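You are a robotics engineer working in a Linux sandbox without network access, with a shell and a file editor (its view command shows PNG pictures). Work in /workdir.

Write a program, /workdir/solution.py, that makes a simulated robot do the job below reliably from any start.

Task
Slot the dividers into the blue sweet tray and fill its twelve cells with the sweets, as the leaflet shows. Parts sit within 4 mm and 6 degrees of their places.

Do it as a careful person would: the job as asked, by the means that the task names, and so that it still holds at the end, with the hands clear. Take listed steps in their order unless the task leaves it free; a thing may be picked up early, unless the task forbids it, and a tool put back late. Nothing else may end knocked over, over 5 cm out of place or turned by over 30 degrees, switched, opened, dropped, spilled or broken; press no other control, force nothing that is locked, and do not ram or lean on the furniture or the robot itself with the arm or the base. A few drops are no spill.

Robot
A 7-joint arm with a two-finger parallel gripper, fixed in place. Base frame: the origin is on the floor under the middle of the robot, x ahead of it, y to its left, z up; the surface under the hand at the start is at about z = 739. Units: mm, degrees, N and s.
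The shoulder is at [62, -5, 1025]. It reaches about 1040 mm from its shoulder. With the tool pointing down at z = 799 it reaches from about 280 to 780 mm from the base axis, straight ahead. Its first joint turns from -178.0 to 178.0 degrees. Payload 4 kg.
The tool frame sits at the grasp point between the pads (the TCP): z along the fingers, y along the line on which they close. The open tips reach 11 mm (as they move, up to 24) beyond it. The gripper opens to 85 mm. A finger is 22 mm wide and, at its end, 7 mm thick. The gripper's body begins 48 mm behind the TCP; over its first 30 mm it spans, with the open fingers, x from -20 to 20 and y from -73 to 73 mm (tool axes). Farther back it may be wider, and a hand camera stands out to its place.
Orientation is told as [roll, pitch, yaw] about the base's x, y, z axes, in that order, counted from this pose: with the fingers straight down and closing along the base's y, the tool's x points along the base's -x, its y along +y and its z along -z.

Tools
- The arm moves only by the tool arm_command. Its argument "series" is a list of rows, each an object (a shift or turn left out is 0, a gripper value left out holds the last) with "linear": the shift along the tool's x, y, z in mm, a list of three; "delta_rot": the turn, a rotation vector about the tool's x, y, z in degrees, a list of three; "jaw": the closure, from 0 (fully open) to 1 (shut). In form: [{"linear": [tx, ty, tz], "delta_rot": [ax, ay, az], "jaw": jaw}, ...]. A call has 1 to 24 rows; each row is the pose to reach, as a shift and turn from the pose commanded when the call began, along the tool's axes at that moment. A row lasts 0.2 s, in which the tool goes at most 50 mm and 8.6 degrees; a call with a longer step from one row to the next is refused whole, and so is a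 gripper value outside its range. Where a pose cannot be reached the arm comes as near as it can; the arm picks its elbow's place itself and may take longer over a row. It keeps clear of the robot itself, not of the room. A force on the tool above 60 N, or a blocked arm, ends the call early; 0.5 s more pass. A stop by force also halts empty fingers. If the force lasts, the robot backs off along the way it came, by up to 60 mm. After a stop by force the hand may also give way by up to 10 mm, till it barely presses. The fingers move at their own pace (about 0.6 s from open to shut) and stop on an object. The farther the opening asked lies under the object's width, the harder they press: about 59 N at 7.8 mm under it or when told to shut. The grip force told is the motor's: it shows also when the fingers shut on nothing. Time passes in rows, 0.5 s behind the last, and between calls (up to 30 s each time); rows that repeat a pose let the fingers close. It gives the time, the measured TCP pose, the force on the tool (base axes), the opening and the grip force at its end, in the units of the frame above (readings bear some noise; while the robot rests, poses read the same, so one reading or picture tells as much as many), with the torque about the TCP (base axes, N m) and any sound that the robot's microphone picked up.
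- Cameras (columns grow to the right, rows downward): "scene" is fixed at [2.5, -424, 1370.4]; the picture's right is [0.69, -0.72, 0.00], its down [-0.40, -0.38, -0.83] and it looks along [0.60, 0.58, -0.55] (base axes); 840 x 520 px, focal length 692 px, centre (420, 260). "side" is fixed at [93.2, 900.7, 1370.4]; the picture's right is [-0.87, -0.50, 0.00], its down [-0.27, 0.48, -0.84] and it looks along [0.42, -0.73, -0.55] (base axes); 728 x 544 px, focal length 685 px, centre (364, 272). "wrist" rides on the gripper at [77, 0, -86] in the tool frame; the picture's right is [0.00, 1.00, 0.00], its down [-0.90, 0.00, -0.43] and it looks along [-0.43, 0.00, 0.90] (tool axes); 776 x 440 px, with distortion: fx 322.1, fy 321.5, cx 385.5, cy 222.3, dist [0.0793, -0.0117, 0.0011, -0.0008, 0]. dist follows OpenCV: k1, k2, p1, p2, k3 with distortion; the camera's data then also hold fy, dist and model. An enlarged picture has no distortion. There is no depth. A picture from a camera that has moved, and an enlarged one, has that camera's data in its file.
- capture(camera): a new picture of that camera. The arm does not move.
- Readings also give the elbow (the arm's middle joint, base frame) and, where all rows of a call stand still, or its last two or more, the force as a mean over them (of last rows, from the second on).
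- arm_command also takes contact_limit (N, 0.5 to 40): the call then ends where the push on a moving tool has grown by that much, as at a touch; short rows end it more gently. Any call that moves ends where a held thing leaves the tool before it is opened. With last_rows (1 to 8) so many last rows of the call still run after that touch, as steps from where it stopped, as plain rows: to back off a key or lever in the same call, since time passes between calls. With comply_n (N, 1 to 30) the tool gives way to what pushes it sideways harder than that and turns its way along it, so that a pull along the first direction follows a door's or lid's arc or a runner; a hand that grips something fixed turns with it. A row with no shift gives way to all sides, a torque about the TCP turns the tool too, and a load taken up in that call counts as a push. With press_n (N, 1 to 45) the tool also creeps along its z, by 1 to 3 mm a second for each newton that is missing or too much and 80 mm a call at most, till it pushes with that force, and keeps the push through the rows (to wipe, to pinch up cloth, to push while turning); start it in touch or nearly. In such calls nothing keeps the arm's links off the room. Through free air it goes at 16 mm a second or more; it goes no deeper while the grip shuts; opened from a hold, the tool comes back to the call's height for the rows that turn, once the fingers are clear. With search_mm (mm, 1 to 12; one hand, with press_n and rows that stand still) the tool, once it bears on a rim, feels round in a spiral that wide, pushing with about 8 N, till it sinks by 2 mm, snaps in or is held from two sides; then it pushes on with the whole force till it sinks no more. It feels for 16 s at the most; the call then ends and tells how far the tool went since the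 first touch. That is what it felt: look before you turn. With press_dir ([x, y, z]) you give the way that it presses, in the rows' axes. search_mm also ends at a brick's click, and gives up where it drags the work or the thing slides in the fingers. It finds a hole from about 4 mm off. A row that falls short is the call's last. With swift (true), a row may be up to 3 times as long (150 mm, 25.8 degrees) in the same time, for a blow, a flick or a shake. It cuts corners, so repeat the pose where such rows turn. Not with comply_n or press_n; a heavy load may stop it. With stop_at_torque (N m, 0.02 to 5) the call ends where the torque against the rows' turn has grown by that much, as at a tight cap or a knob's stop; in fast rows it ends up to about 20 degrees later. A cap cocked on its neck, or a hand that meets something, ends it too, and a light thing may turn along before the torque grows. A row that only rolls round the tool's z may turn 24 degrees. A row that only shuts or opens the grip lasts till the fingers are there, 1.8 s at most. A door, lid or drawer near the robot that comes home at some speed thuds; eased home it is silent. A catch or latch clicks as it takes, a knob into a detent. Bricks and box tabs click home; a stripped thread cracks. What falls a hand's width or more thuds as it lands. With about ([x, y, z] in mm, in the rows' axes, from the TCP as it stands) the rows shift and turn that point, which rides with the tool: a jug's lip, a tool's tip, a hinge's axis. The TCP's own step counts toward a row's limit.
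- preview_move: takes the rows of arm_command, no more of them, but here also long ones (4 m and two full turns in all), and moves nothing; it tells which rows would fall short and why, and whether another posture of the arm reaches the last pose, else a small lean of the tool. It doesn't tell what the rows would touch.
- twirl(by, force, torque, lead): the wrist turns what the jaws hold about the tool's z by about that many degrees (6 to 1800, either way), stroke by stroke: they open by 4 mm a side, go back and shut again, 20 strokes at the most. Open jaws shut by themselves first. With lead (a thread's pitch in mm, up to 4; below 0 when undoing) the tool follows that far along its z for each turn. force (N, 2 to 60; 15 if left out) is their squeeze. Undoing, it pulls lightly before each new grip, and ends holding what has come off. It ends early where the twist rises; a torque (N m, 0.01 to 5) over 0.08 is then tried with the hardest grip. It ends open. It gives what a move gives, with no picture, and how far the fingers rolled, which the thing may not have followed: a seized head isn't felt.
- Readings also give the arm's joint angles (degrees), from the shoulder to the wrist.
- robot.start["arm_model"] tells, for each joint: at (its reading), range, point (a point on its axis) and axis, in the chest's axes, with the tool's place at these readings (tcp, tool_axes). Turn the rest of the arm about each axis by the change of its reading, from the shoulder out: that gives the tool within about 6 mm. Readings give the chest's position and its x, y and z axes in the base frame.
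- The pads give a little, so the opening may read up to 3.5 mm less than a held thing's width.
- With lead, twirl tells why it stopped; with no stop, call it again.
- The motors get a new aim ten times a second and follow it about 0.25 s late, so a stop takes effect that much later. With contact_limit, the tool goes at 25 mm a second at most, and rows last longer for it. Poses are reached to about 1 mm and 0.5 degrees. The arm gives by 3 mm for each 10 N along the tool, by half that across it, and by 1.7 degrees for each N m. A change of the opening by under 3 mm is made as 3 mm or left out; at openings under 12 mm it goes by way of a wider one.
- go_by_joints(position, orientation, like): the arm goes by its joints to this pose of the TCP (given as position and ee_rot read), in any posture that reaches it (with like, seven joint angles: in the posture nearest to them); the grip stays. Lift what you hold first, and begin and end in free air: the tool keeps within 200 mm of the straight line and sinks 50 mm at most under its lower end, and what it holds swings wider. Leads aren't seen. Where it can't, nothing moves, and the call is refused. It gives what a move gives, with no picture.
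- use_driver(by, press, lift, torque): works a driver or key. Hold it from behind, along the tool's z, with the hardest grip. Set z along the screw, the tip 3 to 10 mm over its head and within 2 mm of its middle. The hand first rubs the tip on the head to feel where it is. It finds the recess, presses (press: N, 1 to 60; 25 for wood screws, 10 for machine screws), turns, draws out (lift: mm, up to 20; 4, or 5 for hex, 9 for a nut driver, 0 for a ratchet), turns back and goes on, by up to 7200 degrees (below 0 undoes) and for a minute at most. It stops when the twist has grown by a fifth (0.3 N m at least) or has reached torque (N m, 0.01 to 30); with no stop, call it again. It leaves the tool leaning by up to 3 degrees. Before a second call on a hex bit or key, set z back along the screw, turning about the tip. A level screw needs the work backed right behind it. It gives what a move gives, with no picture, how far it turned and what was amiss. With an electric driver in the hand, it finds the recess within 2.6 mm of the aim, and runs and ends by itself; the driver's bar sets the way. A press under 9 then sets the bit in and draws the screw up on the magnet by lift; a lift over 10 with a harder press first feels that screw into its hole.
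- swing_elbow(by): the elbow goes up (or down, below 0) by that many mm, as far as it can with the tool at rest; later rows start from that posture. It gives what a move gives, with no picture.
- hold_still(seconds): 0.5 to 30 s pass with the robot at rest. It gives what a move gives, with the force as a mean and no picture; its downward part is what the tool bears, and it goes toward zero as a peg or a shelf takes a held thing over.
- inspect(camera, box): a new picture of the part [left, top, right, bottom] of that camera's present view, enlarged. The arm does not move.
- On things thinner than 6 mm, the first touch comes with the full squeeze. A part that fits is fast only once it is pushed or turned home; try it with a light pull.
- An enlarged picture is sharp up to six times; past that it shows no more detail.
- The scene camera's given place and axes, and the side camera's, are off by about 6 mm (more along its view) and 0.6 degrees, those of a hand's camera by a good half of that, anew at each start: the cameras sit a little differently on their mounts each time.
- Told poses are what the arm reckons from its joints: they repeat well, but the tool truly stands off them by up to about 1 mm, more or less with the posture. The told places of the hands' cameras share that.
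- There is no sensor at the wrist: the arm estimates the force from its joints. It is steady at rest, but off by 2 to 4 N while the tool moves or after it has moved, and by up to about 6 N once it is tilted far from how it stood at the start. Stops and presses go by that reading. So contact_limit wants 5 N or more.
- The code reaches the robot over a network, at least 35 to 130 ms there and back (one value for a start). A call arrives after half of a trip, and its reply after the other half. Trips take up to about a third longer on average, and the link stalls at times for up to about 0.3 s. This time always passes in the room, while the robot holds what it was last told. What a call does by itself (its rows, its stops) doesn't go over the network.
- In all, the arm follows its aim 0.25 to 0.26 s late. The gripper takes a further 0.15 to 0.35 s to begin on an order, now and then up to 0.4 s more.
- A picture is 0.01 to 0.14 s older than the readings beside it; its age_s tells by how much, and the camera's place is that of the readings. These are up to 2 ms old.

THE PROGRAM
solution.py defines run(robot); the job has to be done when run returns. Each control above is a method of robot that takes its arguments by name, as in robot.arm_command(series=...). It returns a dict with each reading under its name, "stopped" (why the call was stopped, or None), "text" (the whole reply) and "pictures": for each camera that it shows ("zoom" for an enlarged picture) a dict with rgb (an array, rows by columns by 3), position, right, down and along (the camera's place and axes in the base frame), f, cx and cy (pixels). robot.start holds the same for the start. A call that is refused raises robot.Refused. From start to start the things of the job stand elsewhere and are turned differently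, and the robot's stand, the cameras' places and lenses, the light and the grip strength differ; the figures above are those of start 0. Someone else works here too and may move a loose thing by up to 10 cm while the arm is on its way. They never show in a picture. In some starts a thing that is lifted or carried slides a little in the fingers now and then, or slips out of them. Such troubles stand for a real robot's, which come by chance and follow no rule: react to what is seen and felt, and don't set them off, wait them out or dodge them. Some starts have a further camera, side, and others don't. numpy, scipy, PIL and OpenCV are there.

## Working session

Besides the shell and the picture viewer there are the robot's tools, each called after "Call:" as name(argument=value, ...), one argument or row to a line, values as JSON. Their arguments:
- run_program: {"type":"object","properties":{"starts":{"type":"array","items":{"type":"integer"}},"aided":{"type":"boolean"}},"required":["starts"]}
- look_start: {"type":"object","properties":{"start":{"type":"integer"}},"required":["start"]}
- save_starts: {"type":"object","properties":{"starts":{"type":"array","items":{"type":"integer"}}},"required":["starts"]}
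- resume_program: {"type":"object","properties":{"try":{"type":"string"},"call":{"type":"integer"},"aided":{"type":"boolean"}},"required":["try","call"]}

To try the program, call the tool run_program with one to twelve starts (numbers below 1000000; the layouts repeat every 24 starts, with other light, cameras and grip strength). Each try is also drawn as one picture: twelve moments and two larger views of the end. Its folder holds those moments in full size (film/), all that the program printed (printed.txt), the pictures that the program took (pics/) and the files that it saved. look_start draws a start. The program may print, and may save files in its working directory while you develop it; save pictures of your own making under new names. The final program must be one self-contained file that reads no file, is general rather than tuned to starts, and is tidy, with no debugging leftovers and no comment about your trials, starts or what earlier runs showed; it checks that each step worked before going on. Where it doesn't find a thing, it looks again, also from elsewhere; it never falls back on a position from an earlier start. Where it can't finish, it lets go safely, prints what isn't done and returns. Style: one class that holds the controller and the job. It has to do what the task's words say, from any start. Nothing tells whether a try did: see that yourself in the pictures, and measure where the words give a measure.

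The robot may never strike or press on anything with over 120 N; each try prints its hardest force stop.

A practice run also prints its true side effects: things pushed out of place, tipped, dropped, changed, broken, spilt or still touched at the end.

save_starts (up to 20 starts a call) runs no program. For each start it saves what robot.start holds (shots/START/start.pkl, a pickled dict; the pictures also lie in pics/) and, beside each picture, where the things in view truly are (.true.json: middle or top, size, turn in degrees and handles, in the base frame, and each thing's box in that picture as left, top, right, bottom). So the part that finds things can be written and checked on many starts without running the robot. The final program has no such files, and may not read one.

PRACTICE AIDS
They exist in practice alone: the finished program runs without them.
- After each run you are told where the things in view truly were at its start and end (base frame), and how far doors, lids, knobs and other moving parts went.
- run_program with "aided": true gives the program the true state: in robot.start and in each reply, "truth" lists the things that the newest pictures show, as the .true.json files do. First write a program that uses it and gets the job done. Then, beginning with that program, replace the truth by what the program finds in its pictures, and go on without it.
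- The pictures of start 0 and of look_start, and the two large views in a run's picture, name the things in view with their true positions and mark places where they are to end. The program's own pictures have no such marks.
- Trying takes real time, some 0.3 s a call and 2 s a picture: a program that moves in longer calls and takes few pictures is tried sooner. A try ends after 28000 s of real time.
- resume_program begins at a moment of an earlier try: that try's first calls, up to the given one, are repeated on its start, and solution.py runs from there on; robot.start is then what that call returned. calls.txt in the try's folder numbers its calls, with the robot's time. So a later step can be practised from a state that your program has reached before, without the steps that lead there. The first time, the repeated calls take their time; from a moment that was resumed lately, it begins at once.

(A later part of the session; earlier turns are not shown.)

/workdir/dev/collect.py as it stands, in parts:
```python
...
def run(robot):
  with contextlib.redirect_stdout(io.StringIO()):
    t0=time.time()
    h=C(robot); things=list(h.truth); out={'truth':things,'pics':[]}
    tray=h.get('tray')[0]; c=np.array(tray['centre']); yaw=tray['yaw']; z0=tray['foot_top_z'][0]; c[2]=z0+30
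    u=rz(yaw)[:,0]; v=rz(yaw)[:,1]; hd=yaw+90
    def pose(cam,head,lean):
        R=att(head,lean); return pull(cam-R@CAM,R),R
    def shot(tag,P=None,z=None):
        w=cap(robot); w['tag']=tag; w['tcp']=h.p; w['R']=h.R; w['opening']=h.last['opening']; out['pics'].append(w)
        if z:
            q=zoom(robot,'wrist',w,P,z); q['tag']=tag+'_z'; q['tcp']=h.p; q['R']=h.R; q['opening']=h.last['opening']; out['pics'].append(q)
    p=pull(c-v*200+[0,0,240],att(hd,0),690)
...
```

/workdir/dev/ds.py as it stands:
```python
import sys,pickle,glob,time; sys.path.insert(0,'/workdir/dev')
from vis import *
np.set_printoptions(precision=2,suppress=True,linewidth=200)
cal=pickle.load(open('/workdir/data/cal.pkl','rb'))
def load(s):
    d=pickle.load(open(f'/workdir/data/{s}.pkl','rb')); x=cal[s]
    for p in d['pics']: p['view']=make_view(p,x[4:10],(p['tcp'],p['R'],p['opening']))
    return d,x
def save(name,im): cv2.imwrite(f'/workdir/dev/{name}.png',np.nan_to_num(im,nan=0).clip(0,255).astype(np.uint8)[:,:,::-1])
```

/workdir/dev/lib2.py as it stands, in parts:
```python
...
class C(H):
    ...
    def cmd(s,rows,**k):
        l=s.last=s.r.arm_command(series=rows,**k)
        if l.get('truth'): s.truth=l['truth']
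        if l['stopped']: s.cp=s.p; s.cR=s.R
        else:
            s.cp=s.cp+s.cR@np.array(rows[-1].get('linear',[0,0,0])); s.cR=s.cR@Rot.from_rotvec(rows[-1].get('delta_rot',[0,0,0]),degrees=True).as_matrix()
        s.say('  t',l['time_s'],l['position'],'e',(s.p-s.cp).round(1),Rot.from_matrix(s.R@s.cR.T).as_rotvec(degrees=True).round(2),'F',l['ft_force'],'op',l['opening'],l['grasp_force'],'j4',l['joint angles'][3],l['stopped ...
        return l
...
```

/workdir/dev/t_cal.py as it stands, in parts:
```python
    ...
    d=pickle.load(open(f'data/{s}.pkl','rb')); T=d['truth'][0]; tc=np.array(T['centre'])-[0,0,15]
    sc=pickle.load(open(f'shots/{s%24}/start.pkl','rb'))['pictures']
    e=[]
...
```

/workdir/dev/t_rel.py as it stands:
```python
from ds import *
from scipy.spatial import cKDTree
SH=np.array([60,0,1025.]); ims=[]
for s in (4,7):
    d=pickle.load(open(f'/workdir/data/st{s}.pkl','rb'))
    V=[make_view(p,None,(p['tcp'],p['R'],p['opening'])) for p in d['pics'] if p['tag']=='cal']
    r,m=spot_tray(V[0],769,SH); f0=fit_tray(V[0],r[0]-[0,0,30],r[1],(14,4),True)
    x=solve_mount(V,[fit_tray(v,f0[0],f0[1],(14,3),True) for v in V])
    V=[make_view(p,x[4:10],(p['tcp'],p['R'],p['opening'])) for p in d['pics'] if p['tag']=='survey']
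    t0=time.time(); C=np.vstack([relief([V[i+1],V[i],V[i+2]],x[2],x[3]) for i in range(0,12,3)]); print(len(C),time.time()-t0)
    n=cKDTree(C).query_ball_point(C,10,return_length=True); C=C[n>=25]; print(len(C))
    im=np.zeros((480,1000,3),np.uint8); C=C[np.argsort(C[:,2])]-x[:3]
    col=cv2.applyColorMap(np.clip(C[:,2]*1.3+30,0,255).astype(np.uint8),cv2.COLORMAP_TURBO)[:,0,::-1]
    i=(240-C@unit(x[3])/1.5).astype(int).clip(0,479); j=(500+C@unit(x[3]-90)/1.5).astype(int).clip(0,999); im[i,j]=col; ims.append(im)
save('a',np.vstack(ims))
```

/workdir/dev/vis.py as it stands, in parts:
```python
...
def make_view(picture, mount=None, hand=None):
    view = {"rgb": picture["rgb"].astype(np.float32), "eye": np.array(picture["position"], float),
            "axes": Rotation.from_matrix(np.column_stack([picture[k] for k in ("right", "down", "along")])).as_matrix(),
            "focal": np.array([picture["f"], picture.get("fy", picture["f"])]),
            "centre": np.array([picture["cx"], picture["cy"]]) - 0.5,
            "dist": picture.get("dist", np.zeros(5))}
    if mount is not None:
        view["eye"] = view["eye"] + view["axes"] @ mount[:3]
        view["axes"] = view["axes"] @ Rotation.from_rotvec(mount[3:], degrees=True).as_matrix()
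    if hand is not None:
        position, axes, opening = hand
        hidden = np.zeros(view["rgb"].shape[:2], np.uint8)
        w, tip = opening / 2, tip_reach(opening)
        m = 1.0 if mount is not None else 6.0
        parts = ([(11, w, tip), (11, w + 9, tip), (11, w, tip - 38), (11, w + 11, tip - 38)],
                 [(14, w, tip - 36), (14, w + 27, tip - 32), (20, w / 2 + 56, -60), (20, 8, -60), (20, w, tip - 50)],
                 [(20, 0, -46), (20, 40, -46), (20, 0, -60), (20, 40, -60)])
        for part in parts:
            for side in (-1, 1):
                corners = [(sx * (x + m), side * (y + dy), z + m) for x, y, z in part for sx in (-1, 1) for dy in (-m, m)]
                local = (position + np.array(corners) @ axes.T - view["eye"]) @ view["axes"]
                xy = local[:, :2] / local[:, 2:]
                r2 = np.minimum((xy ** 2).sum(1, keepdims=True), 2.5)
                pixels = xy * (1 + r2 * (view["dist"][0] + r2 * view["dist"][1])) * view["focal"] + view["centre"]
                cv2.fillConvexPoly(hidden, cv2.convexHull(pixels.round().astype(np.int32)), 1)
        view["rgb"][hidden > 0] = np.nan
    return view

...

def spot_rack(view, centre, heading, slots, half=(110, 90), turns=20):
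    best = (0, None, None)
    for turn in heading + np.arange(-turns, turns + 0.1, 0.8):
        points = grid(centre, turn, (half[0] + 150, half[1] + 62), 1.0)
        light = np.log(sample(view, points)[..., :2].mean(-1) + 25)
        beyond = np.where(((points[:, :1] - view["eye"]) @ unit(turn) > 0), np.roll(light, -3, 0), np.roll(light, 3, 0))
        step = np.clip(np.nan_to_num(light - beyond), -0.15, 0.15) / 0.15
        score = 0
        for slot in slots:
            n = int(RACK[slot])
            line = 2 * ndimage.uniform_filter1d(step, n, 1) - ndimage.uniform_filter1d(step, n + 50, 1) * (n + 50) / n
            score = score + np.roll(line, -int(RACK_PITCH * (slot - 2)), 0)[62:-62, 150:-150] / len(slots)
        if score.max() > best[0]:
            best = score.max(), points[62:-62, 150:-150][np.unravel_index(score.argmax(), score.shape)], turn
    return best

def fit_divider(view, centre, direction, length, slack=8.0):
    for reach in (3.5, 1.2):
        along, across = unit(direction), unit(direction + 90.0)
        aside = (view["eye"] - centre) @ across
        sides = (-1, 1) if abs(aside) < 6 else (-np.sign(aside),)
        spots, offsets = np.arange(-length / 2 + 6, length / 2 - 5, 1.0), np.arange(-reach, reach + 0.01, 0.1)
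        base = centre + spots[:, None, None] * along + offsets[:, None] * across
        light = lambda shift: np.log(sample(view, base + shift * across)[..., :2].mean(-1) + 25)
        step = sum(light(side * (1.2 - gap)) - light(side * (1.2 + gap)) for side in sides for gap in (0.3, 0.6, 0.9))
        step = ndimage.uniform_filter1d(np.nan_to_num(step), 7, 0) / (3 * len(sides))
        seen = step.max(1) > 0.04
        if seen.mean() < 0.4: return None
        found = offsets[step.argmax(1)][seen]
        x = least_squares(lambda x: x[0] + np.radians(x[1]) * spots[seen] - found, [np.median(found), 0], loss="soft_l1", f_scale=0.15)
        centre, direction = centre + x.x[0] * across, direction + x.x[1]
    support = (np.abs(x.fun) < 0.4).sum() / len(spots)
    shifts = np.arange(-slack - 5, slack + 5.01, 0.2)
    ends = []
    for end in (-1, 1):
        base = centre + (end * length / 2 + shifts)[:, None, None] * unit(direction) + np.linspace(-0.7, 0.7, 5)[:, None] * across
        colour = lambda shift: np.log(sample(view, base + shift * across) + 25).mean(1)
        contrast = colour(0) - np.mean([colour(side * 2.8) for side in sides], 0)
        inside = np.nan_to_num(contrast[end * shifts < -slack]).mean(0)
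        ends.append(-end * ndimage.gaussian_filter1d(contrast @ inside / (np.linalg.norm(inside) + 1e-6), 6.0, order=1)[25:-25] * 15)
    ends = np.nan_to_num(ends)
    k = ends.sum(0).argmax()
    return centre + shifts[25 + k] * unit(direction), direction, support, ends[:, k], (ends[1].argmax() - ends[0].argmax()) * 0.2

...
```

View /workdir/dev/a.png

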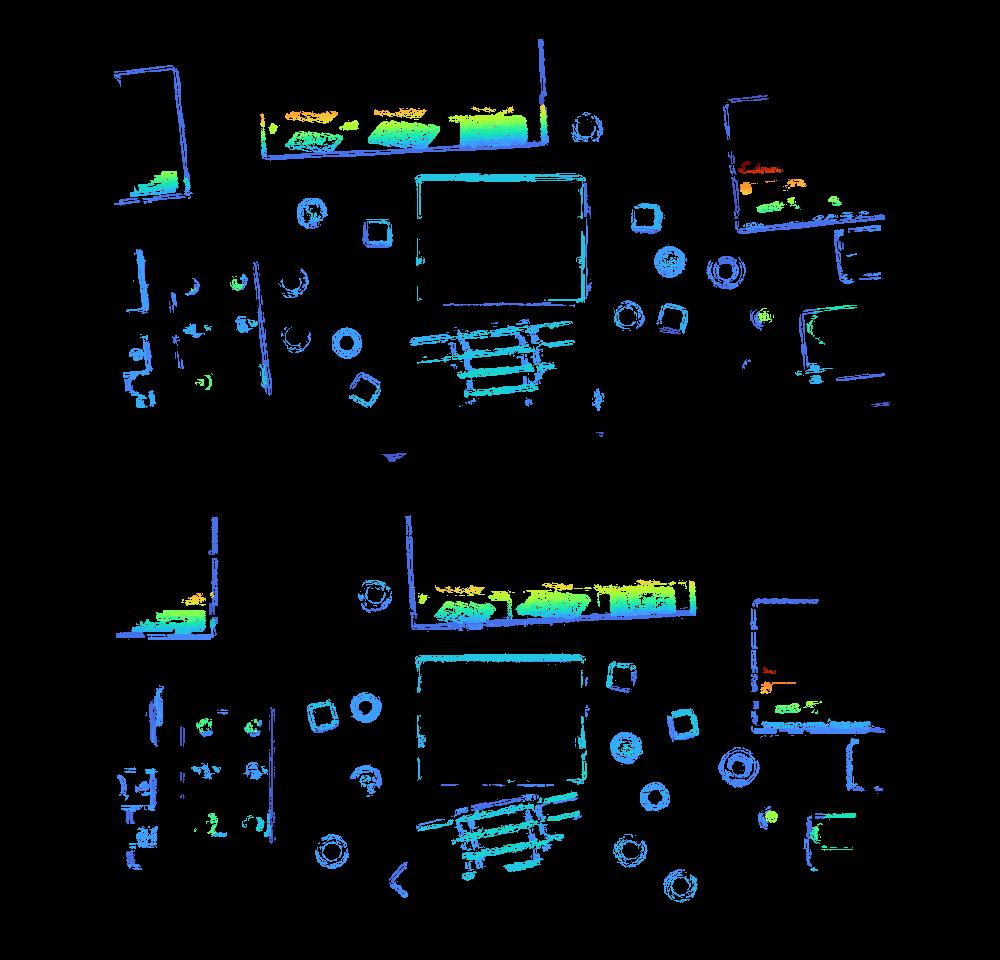

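```bash
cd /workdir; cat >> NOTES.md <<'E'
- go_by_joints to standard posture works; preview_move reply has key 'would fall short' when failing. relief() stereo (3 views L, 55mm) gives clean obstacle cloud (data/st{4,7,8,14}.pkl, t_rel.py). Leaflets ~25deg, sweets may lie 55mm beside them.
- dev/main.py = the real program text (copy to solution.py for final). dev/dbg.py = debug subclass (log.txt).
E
cat > dev/main.py <<'E'
"""Slots the dividers into the blue sweet tray and fills its cells as the leaflet shows.

Lengths are in mm and angles in degrees. A hand pose is [x, y, z, heading, lean]: the
heading is the side on which the wrist camera stands, the lean swings the fingertips
toward that side, and the jaws always close along a level line.
"""
import cv2
import numpy as np
from scipy import ndimage
from scipy.optimize import least_squares
from scipy.spatial import cKDTree
from scipy.spatial.transform import Rotation

UP = np.array([0.0, 0.0, 1.0])

# The robot.
SHOULDER = np.array([60.0, 0.0, 1025.0])
WRIST_TO_TCP = 309.5
NEAREST, FARTHEST = 262.0, 722.0
CAMERA = np.array([77.0, 0.0, -86.0])
WIDE_OPEN = 85.0
ROUGH_TABLE = 739.0

# The tray, its dividers and their rack.
TRAY_HALF = np.array([125.0, 94.5])
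TRAY_HEIGHT, TRAY_FLOOR, RIM_RADIUS, CELL = 30.0, 3.5, 1.3, 61.0
LONG, SHORT, PLATE_HEIGHT = 242.0, 181.0, 28.0
RACK, RACK_PITCH, RACK_TOP = (SHORT, SHORT, SHORT, LONG, LONG), 29.0, 33.0

# The leaflet: places in cell pitches to the right of and beyond the tray's middle, in order.
DIVIDERS = [(LONG, (0, 0.5)), (LONG, (0, -0.5)), (SHORT, (0, 0)), (SHORT, (-1, 0)), (SHORT, (1, 0))]
FILLING = {
    "tart": [(-1.5, 1), (1.5, 1), (-1.5, -1), (1.5, -1)],
    "square": [(-0.5, 1), (-1.5, 0), (1.5, 0), (0.5, -1)],
    "drop": [(0.5, 1), (-0.5, -1)],
    "ball": [(-0.5, 0), (0.5, 0)],
}

# The sweets: width, and the opening that holds them gently.
WIDTH = {"tart": 44.0, "square": 35.0, "drop": 41.5, "ball": 39.6}
HOLD = {"tart": 37.0, "square": 33.0, "drop": 39.7, "ball": 37.8}
OPENING_IN_CELL = 44.0
SQUARE_HALF, PINK_DEPTH = 17.1, 13.0

# Colours are weights on the logarithms of red, green and blue.
BRIGHT, PALE, RED, PINK, VIOLET = (1 / 3, 1 / 3, 1 / 3), (-1, 0, 1), (1, -1, 0), (0.5, -1, 0.5), (0, -1, 1)
# A sweet's clearest outline from above: its colour, radius and height.
OUTLINES = {"tart": (PALE, 15.4, 18.0), "square": (PINK, SQUARE_HALF, 28.0),
            "drop": (RED, 17.5, 14.5), "ball": (BRIGHT, 15.6, 17.5)}
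# A sweet's marks: a colour, two radii to compare it on, and the contrasts that score 0 and 1.
MARKS = {
    "tart": [(PALE, 12, 17, 0.05, 0.4), (RED, 19.5, 12, 0, 0.15), (PALE, 11, None, -0.6, -0.25),
             (BRIGHT, 12, 18.5, 0, 0.15), (BRIGHT, 2, 13, -0.2, -0.05)],
    "square": [(PINK, 14, 27, 0, 0.12), (VIOLET, 11, None, -0.28, -0.02), (RED, 13, None, 0, 0.25),
               (BRIGHT, 4, 21, -0.2, 0.02), (BRIGHT, 13, None, 4.3, 4.8), (BRIGHT, 14, 3, -0.25, -0.08)],
    "drop": [(PINK, 11, 19.5, 0, 0.22), (BRIGHT, None, 14.5, -5.1, -4.7), (RED, 15, 20, -0.06, 0.1),
             (PINK, 5, 18, 0, 0.18), (BRIGHT, 5, 17.5, -0.25, 0.1), (RED, 9, None, 0.05, 0.25)],
    "ball": [(BRIGHT, 11, 18, 0.3, 0.7), (RED, 11, 17, -0.11, 0.08), (BRIGHT, 3, 18, 0.3, 0.7),
             (BRIGHT, 9, None, 4.2, 4.7)],
}


# ---------------------------------------------------------------- geometry

def unit(angle):
    angle = np.radians(angle)
    return np.stack([np.cos(angle), np.sin(angle), np.zeros_like(angle)], -1)


def bearing(vector):
    return float(np.degrees(np.arctan2(vector[1], vector[0])))


def wrap(angle, period=360.0):
    return (angle + period / 2) % period - period / 2


def apart(a, b):
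    return np.linalg.norm((np.asarray(a)[..., :2] - b[:2]), axis=-1)


def tool_axes(heading, lean):
    return Rotation.from_euler("ZY", [heading, -lean], degrees=True).as_matrix() * [1, -1, -1]


def pose_at(point, heading, lean, spot):
    """The hand pose that puts a spot, given in tool axes, at a point."""
    return np.r_[point - tool_axes(heading, lean) @ spot, heading, lean]


def shifted(pose, shift):
    return pose + np.r_[shift, 0, 0]


def wrist_of(pose):
    return pose[:3] - WRIST_TO_TCP * tool_axes(*pose[3:])[:, 2] - SHOULDER


def beyond_reach(pose):
    stretch = np.linalg.norm(wrist_of(pose))
    return max(stretch - FARTHEST, NEAREST - stretch, 0.0)


def into_reach(pose, margin=8.0):
    """The pose, shifted level toward or away from the shoulder until the arm reaches it."""
    wrist = wrist_of(pose)
    out = np.hypot(*wrist[:2])
    limits = np.sqrt(np.maximum(np.square([NEAREST + margin, FARTHEST - margin]) - wrist[2] ** 2, 0))
    return shifted(pose, unit(bearing(wrist)) * (np.clip(out, *limits) - out))


def tip_reach(opening):
    return np.sqrt(57.15 ** 2 - (opening / 2 - 4.9) ** 2) - 32.7


def foot_in_hand(kind, lean):
    """Where a held sweet's foot lies in tool axes, with the fingertips just above it."""
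    slope = np.radians(lean)
    height = 4 + 0.3 * max(lean - 25, 0) + 11 * abs(np.sin(slope)) + 7 * np.cos(slope)
    return np.array([-height * np.sin(slope), 0, tip_reach(HOLD[kind]) - 7 + height * np.cos(slope)])


def clearance(pose, opening, points, load=None):
    """Least distance from the hand, and a sweet whose foot is at load, to any of the points."""
    w, tip = opening / 2, tip_reach(opening)
    boxes = np.array([[-11, w, tip - 38, 11, w + 8, tip], [-14, w, -45, 14, w + 27, tip - 36],
                      [-20, 0, -80, 20, w / 2 + 53, -42], [-58, 0, -130, 40, 45, -78],
                      [40, 0, -115, 100, 30, -78], [-45, 0, -165, 75, 45, -125], [-60, 0, -380, 60, 60, -165]])
    axes = tool_axes(*pose[3:])
    points = points[apart(points, pose) < 300]
    local = (points - pose[:3]) @ axes
    local[:, 1] = np.abs(local[:, 1])
    gaps = np.maximum(np.maximum(boxes[:, :3] - local[:, None], local[:, None] - boxes[:, 3:]), 0)
    least = np.sqrt((gaps ** 2).sum(-1).min(initial=1e4))
    if load is not None:
        foot = pose[:3] + axes @ load
        least = min(least, np.maximum(apart(points, foot) - 25, foot[2] - points[:, 2]).min(initial=100))
    return least


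def steps(route, stride, turn=6.0):
    """Poses along a route, no more than a stride and a turn apart."""
    poses = []
    for a, b in zip(route, route[1:]):
        count = int(max(np.linalg.norm((b - a)[:3]) / stride, np.linalg.norm((b - a)[3:]) / turn)) + 1
        poses += [into_reach(a + (b - a) * i / count, -10) for i in range(1, count)] + [b]
    return poses


def grid(centre, heading, half, step):
    """Level grid of points; its rows follow each other along the heading."""
    right, ahead = (np.arange(-size, size + step / 2, step) for size in half)
    return centre + right[None, :, None] * unit(heading - 90.0) + ahead[:, None, None] * unit(heading)


# ---------------------------------------------------------------- pictures

def project(view, points):
    local = (points - view["eye"]) @ view["axes"]
    depth = np.maximum(local[..., 2], 1e-3)
    x, y = local[..., 0] / depth, local[..., 1] / depth
    k1, k2, p1, p2, k3 = view["dist"]
    r2 = np.minimum(x * x + y * y, 2.5)
    radial = 1 + r2 * (k1 + r2 * (k2 + r2 * k3)) + 2 * np.clip(p1 * y + p2 * x, -0.05, 0.05)
    return np.stack([x * radial + p2 * r2, y * radial + p1 * r2], -1) * view["focal"] + view["centre"]


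def sample(view, points):
    """The colours seen at points; NaN where they are out of view or behind the hand."""
    pixels = np.clip(project(view, points), -9, 9999).astype(np.float32)
    rows = pixels.reshape(-1, pixels.shape[-2], 2)
    return cv2.remap(view["rgb"], rows, None, cv2.INTER_LINEAR, borderValue=(np.nan,) * 3).reshape(points.shape)


def make_view(picture, mount=np.zeros(6)):
    axes = Rotation.from_matrix(np.column_stack([picture[name] for name in ("right", "down", "along")]))
    return {"rgb": picture["rgb"].astype(np.float32),
            "eye": picture["position"] + axes.apply(mount[:3]),
            "axes": (axes * Rotation.from_rotvec(mount[3:], degrees=True)).as_matrix(),
            "focal": np.array([picture["f"], picture.get("fy", picture["f"])]),
            "centre": np.array([picture["cx"], picture["cy"]]) - 0.5,
            "dist": picture.get("dist", np.zeros(5))}


def blank_hand(view, position, axes, opening, margin):
    w, tip = opening / 2, tip_reach(opening)
    parts = ([(11, w, tip), (11, w + 9, tip), (11, w, tip - 38), (11, w + 11, tip - 38)],
             [(14, w, tip - 36), (14, w + 27, tip - 32), (20, w / 2 + 56, -60), (20, 8, -60), (20, w, tip - 50)],
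             [(20, 0, -46), (20, 40, -46), (20, 0, -60), (20, 40, -60)])
    hidden = np.zeros(view["rgb"].shape[:2], np.uint8)
    for part in parts:
        for side in (-1, 1):
            corners = [(face * (x + margin), side * (y + dy), z + margin)
                       for x, y, z in part for face in (-1, 1) for dy in (-margin, margin)]
            pixels = project(view, position + np.array(corners) @ axes.T)
            cv2.fillConvexPoly(hidden, cv2.convexHull(pixels.round().astype(np.int32)), 1)
    view["rgb"][hidden > 0] = np.nan


def relief(views, table, heading):
    """Points on all that stands on the table, matched between views from one height."""
    eye, step = views[0]["eye"], 1.3
    lift = eye[2] - table
    points = grid(eye - lift * UP + 40 * unit(heading), heading, (330, 330), step)

    def detail(view):
        image = np.log(sample(view, points) + 25)
        return np.nan_to_num(cv2.GaussianBlur(image, (3, 3), 0.7) - cv2.GaussianBlur(image, (9, 9), 2.5))

    def power(a, b):
        return cv2.blur(cv2.transform(a * b, np.ones((1, 3))), (9, 9))

    first, others = detail(views[0]), [detail(view) for view in views[1:]]
    own = power(first, first)
    best, share = np.zeros_like(own), np.zeros_like(own)
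    for parallax in np.arange(-0.75, 2.0, 0.02):
        match = 1.0
        for view, image in zip(views[1:], others):
            base = (view["eye"] - eye) * parallax / step
            shift = np.float32([[1, 0, base @ unit(heading - 90.0)], [0, 1, base @ unit(heading)]])
            moved = cv2.warpAffine(image, shift, own.shape[::-1])
            match = np.minimum(match, 2 * power(first, moved) / (own + power(moved, moved) + 1e-4))
        share[match > best] = parallax / (1 + parallax)
        best = np.maximum(best, match)
    good = (best > 0.75) & (np.linalg.norm(first, axis=-1) > 0.08) & (share * lift > -15)
    return points[good] + (eye - points[good]) * share[good][:, None]


# ---------------------------------------------------------------- finding the tray

def blueness(rgb):
    return (rgb[..., 2] - rgb[..., 0]) / (rgb[..., 2] + rgb[..., 0] + 20)


def spot_tray(view, table):
    """Rough [x, y, table, heading] of the blue rectangle that has the tray's size, or None."""
    points = grid(np.array([SHOULDER[0] + 400, SHOULDER[1], table + TRAY_HEIGHT]), 0.0, (1000, 700), 2.0)
    blue = np.nan_to_num(blueness(sample(view, points)), nan=-1)
    least, tray = 60, None
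    for level in (0.05, 0.12, 0.2, 0.3):
        mask = cv2.morphologyEx((blue > level).astype(np.uint8), cv2.MORPH_CLOSE, np.ones((5, 5)))
        for outline in cv2.findContours(mask, cv2.RETR_EXTERNAL, cv2.CHAIN_APPROX_SIMPLE)[0]:
            corners = points[outline[:, 0, 1], outline[:, 0, 0], :2].astype(np.float32)
            centre, size, angle = cv2.minAreaRect(corners)
            if min(size) < 150:
                continue
            fill = cv2.contourArea(cv2.convexHull(corners)) / np.prod(size)
            misfit = np.abs(np.sort(size)[::-1] - 2 * TRAY_HALF - 10).max() + 200 * (1 - fill)
            if misfit < least:
                out = bearing(centre - SHOULDER[:2])
                least, tray = misfit, np.r_[centre, table, out + wrap(angle + 90 * (size[0] > size[1]) - out, 180)]
    return tray


def rim_rays(view, tray, reach):
    """Rays from the camera over the tray's outer rim, and the side that each grazes."""
    offsets = np.arange(-reach - 3, reach + 3.01, 0.25)
    rays, sides = [], []
    for side in range(4):
        normal, along = unit(tray[3] + 90.0 * side), unit(tray[3] + 90.0 * side + 90)
        half, length = TRAY_HALF[1 - side % 2], TRAY_HALF[side % 2]
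        if (view["eye"] - tray[:3]) @ normal > half - 3:
            continue
        rim = tray[:3] + TRAY_HEIGHT * UP + half * normal + np.arange(9 - length, length - 8, 2.0)[:, None] * along
        rgb = sample(view, rim[:, None] + offsets[:, None] * normal)
        fall = -ndimage.gaussian_filter1d(rgb[..., 2] - rgb[..., 0], 2.0, axis=1, order=1, truncate=3)
        inner, outer = np.roll(blueness(rgb), 7, 1), np.roll(blueness(rgb), -10, 1)
        score = np.where((inner > 0.02) & (outer < 0.12) & (inner - outer > 0.12), np.nan_to_num(fall), 0)
        rows, peak = np.arange(len(rim)), 12 + score[:, 12:-12].argmax(1)
        a, b, c = fall[rows, peak - 1], fall[rows, peak], fall[rows, peak + 1]
        good = (score[rows, peak] > 0.8) & (b >= a) & (b > c)
        shift = offsets[peak[good]] + 0.125 * (a - c)[good] / (a - 2 * b + c)[good]
        rays.append(rim[good] + shift[:, None] * normal - view["eye"])
        sides.append(np.full(good.sum(), side))
    return np.concatenate(rays), np.concatenate(sides)


def rim_misfit(eye, rays, sides, tray):
    normals = unit(tray[3] + 90.0 * sides)
    out, down = (rays * normals).sum(1), -rays[:, 2]
    aside = normals @ (tray[:3] - eye) + TRAY_HALF[1 - sides % 2] - RIM_RADIUS
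    below = eye[2] - (tray[2] + TRAY_HEIGHT - RIM_RADIUS)
    return (below * out - aside * down) / np.hypot(out, down) - RIM_RADIUS


def fit_tray(view, guess, reach, free_height=False):
    """The tray fitted to its rim near a guess, with the rays and sides that agree, or None."""
    tray, weight = guess, np.array([0.05, 0.05, 0.01 if free_height else 100, 0.05])
    for span in (reach, 3):
        rays, sides = rim_rays(view, tray, span)
        tray = least_squares(lambda x: np.r_[rim_misfit(view["eye"], rays, sides, x), (x - guess) * weight],
                             tray, loss="soft_l1", f_scale=0.5).x
    keep = np.abs(rim_misfit(view["eye"], rays, sides, tray)) < 1.2
    if keep.sum() < 60 or np.bincount(sides[keep] % 2, minlength=2).min() < 15:
        return None
    return tray, rays[keep], sides[keep]


def solve_mount(views, fits):
    """The tray's place and the wrist camera's mounting error that best explain several views."""
    def misfit(x):
        turn = Rotation.from_rotvec(x[7:10], degrees=True).as_matrix()
        parts = [x[4:7] / 3.0, x[7:10] / 0.35, x[10:] / 0.3]
        for view, (_, rays, sides), slack in zip(views, fits, x[10:].reshape(-1, 3)):
            axes = view["axes"]
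            parts.append(2 * rim_misfit(view["eye"] + axes @ x[4:7] + slack, rays @ axes @ (axes @ turn).T, sides, x))
        return np.concatenate(parts)

    x = least_squares(misfit, np.r_[fits[0][0], np.zeros(6 + 3 * len(views))]).x
    return x[:4], x[4:10]


# ---------------------------------------------------------------- finding the dividers

def spot_rack(view, centre, heading, slots):
    """Rough [x, y, top, heading] of the rack, from the bright edges of the dividers in it, or None."""
    best, rack = 0.55, None
    for turn in heading + np.arange(-24, 24.1, 0.8):
        points = grid(centre, turn, (290, 180), 1.0)
        light = np.log(sample(view, points)[..., :2].mean(-1) + 25)
        ahead = (points[:, :1] - view["eye"]) @ unit(turn) > 0
        edge = np.clip(np.nan_to_num(light - np.where(ahead, np.roll(light, -3, 0), np.roll(light, 3, 0))) / 0.15, -1, 1)
        score = 0
        for slot in slots:
            n = int(RACK[slot])
            line = 2 * ndimage.uniform_filter1d(edge, n, 1) - ndimage.uniform_filter1d(edge, n + 50, 1) * (n + 50) / n
            score = score + np.roll(line, int(RACK_PITCH * (2 - slot)), 0)[62:-62, 150:-150] / len(slots)
        if score.max() > best:
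            best, rack = score.max(), np.r_[points[62:-62, 150:-150].reshape(-1, 3)[score.argmax()], turn]
    return rack


def fit_edge(view, centre, direction, length):
    """Middle and direction of a divider's top edge across its line, and the share of it seen."""
    spots = np.arange(6 - length / 2, length / 2 - 5)
    for reach in (3.5, 1.2):
        along, across = unit(direction), unit(direction + 90.0)
        offsets = np.arange(-reach, reach + 0.01, 0.1)
        points = centre + spots[:, None, None] * along + offsets[:, None] * across
        falls = []
        for side in open_sides(view, centre, across):
            for gap in (0.3, 0.6, 0.9):
                inner, outer = (sample(view, points + side * shift * across) for shift in (1.2 - gap, 1.2 + gap))
                falls.append(np.log((inner[..., :2].mean(-1) + 25) / (outer[..., :2].mean(-1) + 25)))
        fall = ndimage.uniform_filter1d(np.nan_to_num(np.mean(falls, 0)), 7, 0)
        seen = fall.max(1) > 0.04
        if seen.mean() < 0.3:
            return centre, direction, 0.0
        found = offsets[fall.argmax(1)][seen]
        line = least_squares(lambda x: x[0] + np.radians(x[1]) * spots[seen] - found, [np.median(found), 0],
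                             loss="soft_l1", f_scale=0.15)
        centre, direction = centre + line.x[0] * across, direction + line.x[1]
    return centre, direction, (np.abs(line.fun) < 0.5).sum() / len(spots)


def open_sides(view, centre, across):
    """The sides of a divider on which its top edge stands against the background."""
    aside = (view["eye"] - centre) @ across
    return (-1, 1) if abs(aside) < 6 else (-np.sign(aside),)


def fit_divider(view, centre, direction, length):
    """Middle and direction of the top edge of a divider with both ends in view, or None."""
    centre, direction, share = fit_edge(view, centre, direction, length)
    along, across = unit(direction), unit(direction + 90.0)
    shifts, ends = np.arange(-13, 13.01, 0.2), []
    for end in (-1, 1):
        points = centre + (end * length / 2 + shifts)[:, None, None] * along + np.linspace(-0.7, 0.7, 5)[:, None] * across
        top, *beside = (np.log(sample(view, points + 2.8 * side * across) + 25).mean(1)
                        for side in (0, *open_sides(view, centre, across)))
        contrast = top - np.mean(beside, 0)
        inside = np.nan_to_num(contrast[end * shifts < -8]).mean(0)
        strength = contrast @ inside / (np.linalg.norm(inside) + 1e-6)
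        ends.append(np.nan_to_num(-end * ndimage.gaussian_filter1d(strength, 6.0, order=1)[25:-25]))
    peak = (ends[0] + ends[1]).argmax()
    if share < 0.6 or min(ends[0][peak], ends[1][peak]) < 0.003:
        return None
    return centre + shifts[25 + peak] * along, direction


# ---------------------------------------------------------------- finding the sweets

def spot_sweets(view, centre, half, kinds, hidden=2, step=1.25):
    """(score, kind, point) of all that looks like a sweet on a level patch, best first."""
    points = grid(centre, 0.0, (half, half), step)
    size, pad = len(points), int(30 / step)
    image = np.log(sample(view, grid(centre, 0.0, (half + pad * step,) * 2, step)) + 8)
    image = cv2.GaussianBlur(image, (3, 3), 0.8 / step)

    def ring(channel, radius):
        if radius is None:
            return 0
        shifts = pad + np.round(radius / step * unit(np.arange(0, 360, 22.5))[:, :2]).astype(int)
        return np.stack([channel[i:i + size, j:j + size] for i, j in shifts], -1)

    found = []
    for kind in kinds:
        marks = []
        for colour, radius, other, least, full in MARKS[kind]:
            channel = image @ np.float32(colour)
            contrast = np.sort(ring(channel, radius) - ring(channel, other), -1)
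            mark = (contrast[..., 1:6].mean(-1) - least) / (full - least)
            marks.append(np.where(np.isnan(contrast[..., -1 - hidden]), 0, mark))
        score = np.minimum(np.min(marks, 0), 1) + 0.1 * marks[0]
        peaks = (score > 0.5) & (score == ndimage.maximum_filter(score, int(30 / step)))
        found += [(float(value), kind, point) for value, point in zip(score[peaks], points[peaks])]
    return sorted(found, key=lambda sweet: -sweet[0])


def fit_round(view, centre, kind):
    """Middle, radius, roughness and turn of a round sweet's outline on the level of centre."""
    colour, radius, _ = OUTLINES[kind]
    spokes = unit(np.arange(0, 360, 4.0))
    for reach in (4.0, 2.5):
        radii = radius + np.arange(-reach - 2, reach + 2, 0.2)
        channel = np.log(sample(view, centre + spokes[:, None] * radii[:, None]) + 25) @ np.float32(colour)
        fall = -ndimage.gaussian_filter(channel, (1, 3), order=(0, 1), mode="wrap", truncate=2.5)[:, 10:-10]
        seen = ~np.isnan(fall).any(1)
        if seen.sum() < 25:
            return centre, radius, np.inf, 0.0
        found = radii[10 + fall[seen].argmax(1)]
        design = np.c_[spokes[seen, :2], np.ones(seen.sum())]
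        fit = least_squares(lambda x: design @ x - found, [0, 0, radius], loss="cauchy", f_scale=0.6)
        centre, radius = centre + [*fit.x[:2], 0], fit.x[2]
    return centre, radius, np.median(np.abs(fit.fun)), 0.0


def fit_square(view, centre):
    """Middle, half width, roughness and turn of a pink square's top on the level of centre."""
    spots = np.arange(-12, 12.1)

    def edges(turn, reach):
        normals, eye = unit(turn + 90.0 * np.arange(4)), view["eye"] - centre
        flank = np.maximum(normals @ eye - SQUARE_HALF, 0) * PINK_DEPTH / (eye[2] + PINK_DEPTH)
        offsets = np.arange(-reach - 2, reach + 2, 0.2)
        out = (SQUARE_HALF + flank[:, None, None] + offsets)[..., None] * normals[:, None, None]
        points = centre + out + spots[:, None, None] * np.cross(UP, normals)[:, None, None]
        channel = np.log(sample(view, points) + 25) @ np.float32(PINK)
        fall = -ndimage.gaussian_filter(channel, (0, 1, 3), order=(0, 0, 1), mode="nearest", truncate=2.5)
        return normals, offsets[10:-10], np.nan_to_num(fall[..., 10:-10])

    turn = max(np.arange(0, 90, 4.0), key=lambda turn: edges(turn, 6)[2].mean(1).max(1).sum())
    for reach in (6.0, 2.5):
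        normals, offsets, fall = edges(turn, reach)
        seen = (fall.max(2) > 0.3 * np.percentile(fall.max(2), 70)).ravel()
        if seen.sum() < 35:
            return centre, SQUARE_HALF, np.inf, turn
        design = np.c_[np.repeat(normals[:, :2], len(spots), 0), np.tile(-np.radians(spots), 4), np.ones(len(seen))]
        found = offsets[fall.argmax(2)].ravel()
        fit = least_squares(lambda x: np.r_[(design @ x - found)[seen], 0.1 * x], np.zeros(4),
                            loss="soft_l1", f_scale=0.3)
        centre, turn = centre + [*fit.x[:2], 0], turn + fit.x[2]
    return centre, SQUARE_HALF + fit.x[3], np.median(np.abs(fit.fun)), turn


# ---------------------------------------------------------------- the controller and the job

class TrayFiller:
    def __init__(self, robot):
        self.robot = robot
        self.reading = robot.start
        self.aim = self.hand()
        self.pose = self.hand_pose()
        self.opening = WIDE_OPEN
        self.mount = np.zeros(6)
        self.tray = None
        self.rack = None
        self.slots = list(range(len(RACK)))
        self.sweets = []
        self.clutter = np.zeros((0, 3))
        self.load = None
        self.done = []

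    # ------------------------------------------------------------ moving

    def hand(self):
        """Measured position and axes of the tool."""
        turn = Rotation.from_euler("xyz", self.reading["ee_rot"], degrees=True)
        return np.array(self.reading["position"], float), turn.as_matrix() * [-1, 1, -1]

    def hand_pose(self):
        position, axes = self.hand()
        out = bearing(position - SHOULDER)
        return np.r_[position, out + wrap(bearing(axes[:, 1]) + 90 - out), np.degrees(np.arctan2(axes[2, 0], -axes[2, 2]))]

    def move(self, *route, opening=None, stride=36.0, touch=None):
        """Takes the hand along the route; False if it was stopped or fell short."""
        poses = steps([self.pose, *route], stride) + [route[-1]] * (1 if opening is None else 4)
        options = {} if touch is None else {"contact_limit": touch}
        jaw = {} if opening is None else {"jaw": 1 - opening / WIDE_OPEN}
        self.opening = self.opening if opening is None else opening
        for first in range(0, len(poses), 24):
            (origin, axes), part = self.aim, poses[first:first + 24]
            rows = [{"linear": ((pose[:3] - origin) @ axes).tolist(), **jaw,
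                     "delta_rot": Rotation.from_matrix(axes.T @ tool_axes(*pose[3:])).as_rotvec(degrees=True).tolist()}
                    for pose in part]
            self.reading = self.robot.arm_command(series=rows, **options)
            if not self.arrived(part[-1]):
                return False
        return True

    def arrived(self, pose):
        """Keeps track of the commanded pose, from which the next rows count."""
        (position, axes), wanted = self.hand(), tool_axes(*pose[3:])
        miss, twist = position - pose[:3], Rotation.from_matrix(axes @ wanted.T).as_rotvec()
        if self.reading["stopped"] or np.linalg.norm(miss) > 4 or np.linalg.norm(twist) > 0.04:
            self.aim, self.pose = self.hand(), self.hand_pose()
            return False
        self.aim, self.pose = (pose[:3] + 0.3 * miss, Rotation.from_rotvec(0.2 * twist).as_matrix() @ wanted), pose
        return True

    def grip(self, opening):
        self.opening = opening
        for _ in range(2):
            self.reading = self.robot.arm_command(series=[{"jaw": 1 - opening / WIDE_OPEN}])
            if not self.reading["stopped"]:
                break

    def rise(self, height, **options):
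        """Lifts the fingertips straight up to a height over the table."""
        slope = np.radians(self.pose[4])
        tips = self.pose[2] - tip_reach(self.opening) * np.cos(slope) - 11 * abs(np.sin(slope)) - self.tray[2]
        return tips > height - 3 or self.move(shifted(self.pose, (height - tips) * UP), **options)

    def take_posture(self, out):
        """Brings the arm, elbow up and camera outward, to a pose well above the table."""
        pose = np.r_[SHOULDER + 430 * unit(out) + 20 * UP, out, 0]
        turn = Rotation.from_matrix(tool_axes(out, 0) * [-1, 1, -1]).as_euler("xyz", degrees=True)
        try:
            self.reading = self.robot.go_by_joints(position=pose[:3].tolist(), orientation=turn.tolist(),
                                                   like=[out, 15, 0, 90, 0, 75, 0])
            self.arrived(pose)
        except self.robot.Refused:
            wrist_turn = self.reading["joint angles"][6]
            self.pose[3] = out + wrist_turn + wrap(self.pose[3] - out - wrist_turn)
            self.move(pose)

    def travel(self, goal, opening=None):
        """Moves through free air round all that is tall; False if a held thing was lost."""
        tall = self.clutter[self.clutter[:, 2] > self.tray[2] + 36]
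        widest = max(self.opening, opening or 0)

        def room(poses):
            return min(clearance(pose, widest, tall, self.load) for pose in poses)

        for _ in range(2):
            enough = min(20, room([self.pose, goal]) - 2)
            shifts = [up * UP - back * unit(self.tray[3]) for up in (0, 50, 120) for back in (0, 60, 130)]
            routes = [[goal]] + [[into_reach(shifted(pose, shift)) for pose in (self.pose, goal)] + [goal]
                                 for shift in shifts[1:]]
            route = routes[0]
            if room(steps([self.pose, goal], 20)) < enough:
                route = max(routes, key=lambda route: min(room(steps([self.pose, *route], 20)), enough))
            if self.move(*route, opening=opening, stride=36 if self.load is None else 24):
                return True
            if "left the tool" in (self.reading["stopped"] or ""):
                return False
            self.move(into_reach(shifted(self.pose, 120 * UP - 80 * unit(self.tray[3])), 40))
            self.take_posture(bearing(goal[:3] - SHOULDER))
        raise RuntimeError("the arm does not get to where it has to work")

    # ------------------------------------------------------------ looking

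    def view_of(self, picture):
        view = make_view(picture, self.mount)
        blank_hand(view, *self.hand(), self.reading["opening"], 1.0 if self.mount.any() else 6.0)
        return view

    def look(self):
        return self.view_of(self.robot.capture(camera="wrist")["pictures"]["wrist"])

    def look_closer(self, view, point, zoom):
        size = np.array(view["rgb"].shape[1::-1], float)
        corner = np.clip(project(view, point) - size / zoom / 2, 0, size - size / zoom - 0.01)
        box = np.r_[corner, corner + size / zoom].tolist()
        return self.view_of(self.robot.inspect(camera="wrist", box=box)["pictures"]["zoom"])

    def look_from(self, eye, heading, lean=25.0):
        opening = WIDE_OPEN if self.load is None and self.opening < WIDE_OPEN else None
        self.travel(into_reach(pose_at(eye, heading, lean, CAMERA)), opening)
        return self.look()

    def in_tray(self, right, ahead, up):
        return self.tray[:3] + right * unit(self.tray[3] - 90) + ahead * unit(self.tray[3]) + up * UP

    def tray_coordinates(self, points):
        return (points - self.tray[:3]) @ np.array([unit(self.tray[3] - 90), unit(self.tray[3]), UP]).T

    def find_tray(self):
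        """Finds the tray and returns a view from straight above it."""
        def guesses():
            if self.tray is not None:
                yield self.tray
            for camera in self.robot.start["pictures"]:
                yield spot_tray(make_view(self.robot.capture(camera=camera)["pictures"][camera]), table)
            for out in (0.0, 35.0, 70.0, -35.0):
                yield np.r_[(SHOULDER + 580 * unit(out))[:2], table, out]

        table = self.tray[2] if self.mount.any() else ROUGH_TABLE
        for guess in guesses():
            if guess is not None and self.tray is None:
                self.take_posture(bearing(guess[:3] - SHOULDER))
            for _ in range(3):
                if guess is None:
                    break
                self.tray = guess
                view = self.look_from(self.in_tray(0, -50, 320), guess[3])
                guess = spot_tray(view, table)
                fit = fit_tray(view, self.tray if guess is None else guess, 14, not self.mount.any())
                if fit and len(set(fit[2])) == 4 and apart(fit[0], self.tray) < 25:
                    self.tray = fit[0]
                    return view
        raise RuntimeError("the tray was not found")

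    def calibrate(self):
        """Measures the tray, the table's height and how the wrist camera sits on its mount."""
        views = [self.find_tray()]
        for eye, turn, lean in (((-30, -40, 320), -90, 25), ((0, 45, 260), 0, 5),
                                ((30, -40, 320), 90, 25), ((0, -90, 260), 0, 45)):
            views.append(self.look_from(self.in_tray(*eye), self.tray[3] + turn, lean))
        fits = [fit_tray(view, self.tray, 14, True) for view in views]
        if sum(fit is not None for fit in fits) < 5:
            return False
        self.tray, self.mount = solve_mount(views, fits)
        return True

    def track_tray(self, view):
        """Follows the tray in a close view; False if it had to be looked for from above."""
        fit = fit_tray(view, self.tray, 8)
        if fit is None:
            self.find_tray()
            return False
        self.tray = np.r_[fit[0][:2], self.tray[2], fit[0][3]]
        return True

    # ------------------------------------------------------------ dividers

    def find_divider(self, slot, turn):
        """Middle of the top edge of the divider in a slot of the rack, and the heading along it."""
        for attempt in range(4):
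            if attempt or self.rack is None:
                centre = self.in_tray(60 * (0, 0, -1, 1)[attempt], -205, RACK_TOP)
                view = self.look_from(centre + 270 * UP - 40 * unit(self.tray[3]), self.tray[3], 20)
                self.rack = spot_rack(view, centre, self.tray[3], self.slots)
            if self.rack is not None:
                offset = RACK_PITCH * (slot - 2)
                top = self.rack[:3] + offset * unit(self.rack[3])
                view = self.look_from(top + (RACK[slot] - 15) * UP, self.rack[3] + turn)
                found = fit_divider(view, top, self.rack[3] + turn, RACK[slot])
                if found:
                    self.rack = np.r_[found[0] - offset * unit(found[1] - turn), found[1] - turn]
                    return found
        raise RuntimeError("a divider was not found in the rack")

    def take_divider(self, slot, turn, lean):
        """Lifts a divider out of the rack; returns the middle of its top edge in tool axes."""
        spot = np.array([7 * np.sin(np.radians(lean)), 0, 14 - 7 * np.cos(np.radians(lean))])
        for _ in range(4):
            pose = pose_at(*self.find_divider(slot, turn), lean, spot)
            self.travel(shifted(pose, 35 * UP), opening=20)
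            if self.move(pose, touch=8):
                self.grip(0)
                if self.reading["opening"] > 1.2:
                    self.load = spot
                    if self.move(shifted(pose, 45 * UP), stride=12):
                        return pose
                self.load = None
                self.grip(20)
            self.rise(60)
        raise RuntimeError("a divider could not be taken from the rack")

    def insert_divider(self, length, place, turn, lean, sweep):
        """Dips the held divider's leading end in, slides it to the wall, levels it and seats it."""
        def pose(shift, height, dip=0.0):
            heading = self.tray[3] + turn
            corner = length / 2 * unit(heading) - PLATE_HEIGHT * UP
            spot = self.load + corner @ tool_axes(heading, lean)
            point = self.in_tray(*CELL * np.array(place), height) + (length / 2 + shift) * unit(heading)
            return pose_at(point, heading, lean - np.degrees(dip / length), spot)

        for _ in range(2):
            camera_ahead = tool_axes(0, lean)[0] @ (CAMERA - self.load)
            if not self.travel(into_reach(pose(length / 2 - 8 - 1.5 * lean - camera_ahead, 50), -5)):
                return False
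            if self.track_tray(self.look()):
                break
        if not self.move(pose(-sweep, 38, 12)):
            return False
        self.move(pose(-sweep, 25, 12), pose(sweep - 0.5, 25, 12), pose(sweep - 0.5, 23), pose(sweep - 1.5, 19),
                  pose(sweep - 1.5, TRAY_FLOOR - 3), stride=3, touch=6)
        position, axes = self.hand()
        return (position + axes @ self.load)[2] - self.tray[2] < TRAY_FLOOR + PLATE_HEIGHT + 2

    def divider_seated(self, view, length, place):
        top = self.in_tray(*CELL * np.array(place), TRAY_FLOOR + PLATE_HEIGHT)
        direction = self.tray[3] + 90 * (length == LONG)
        centre, found, share = fit_edge(view, top, direction, length)
        return share > 0.5 and apart(centre, top) < 2 and abs(found - direction) < 1.5

    def slot_divider(self, length, place):
        top = self.in_tray(*CELL * np.array(place), TRAY_FLOOR + PLATE_HEIGHT)
        along_rack = 90.0 if wrap(bearing(top - SHOULDER) - self.tray[3]) > 0 else -90.0
        turn = along_rack if length == LONG else 0.0
        lean = min(range(0, 31, 2), key=lambda lean: beyond_reach(
            pose_at(top + 25 * UP + 8 * unit(bearing(top - SHOULDER)), self.tray[3] + turn, lean - 4, np.zeros(3))))
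        self.take_divider(self.slots[-1], along_rack, lean)
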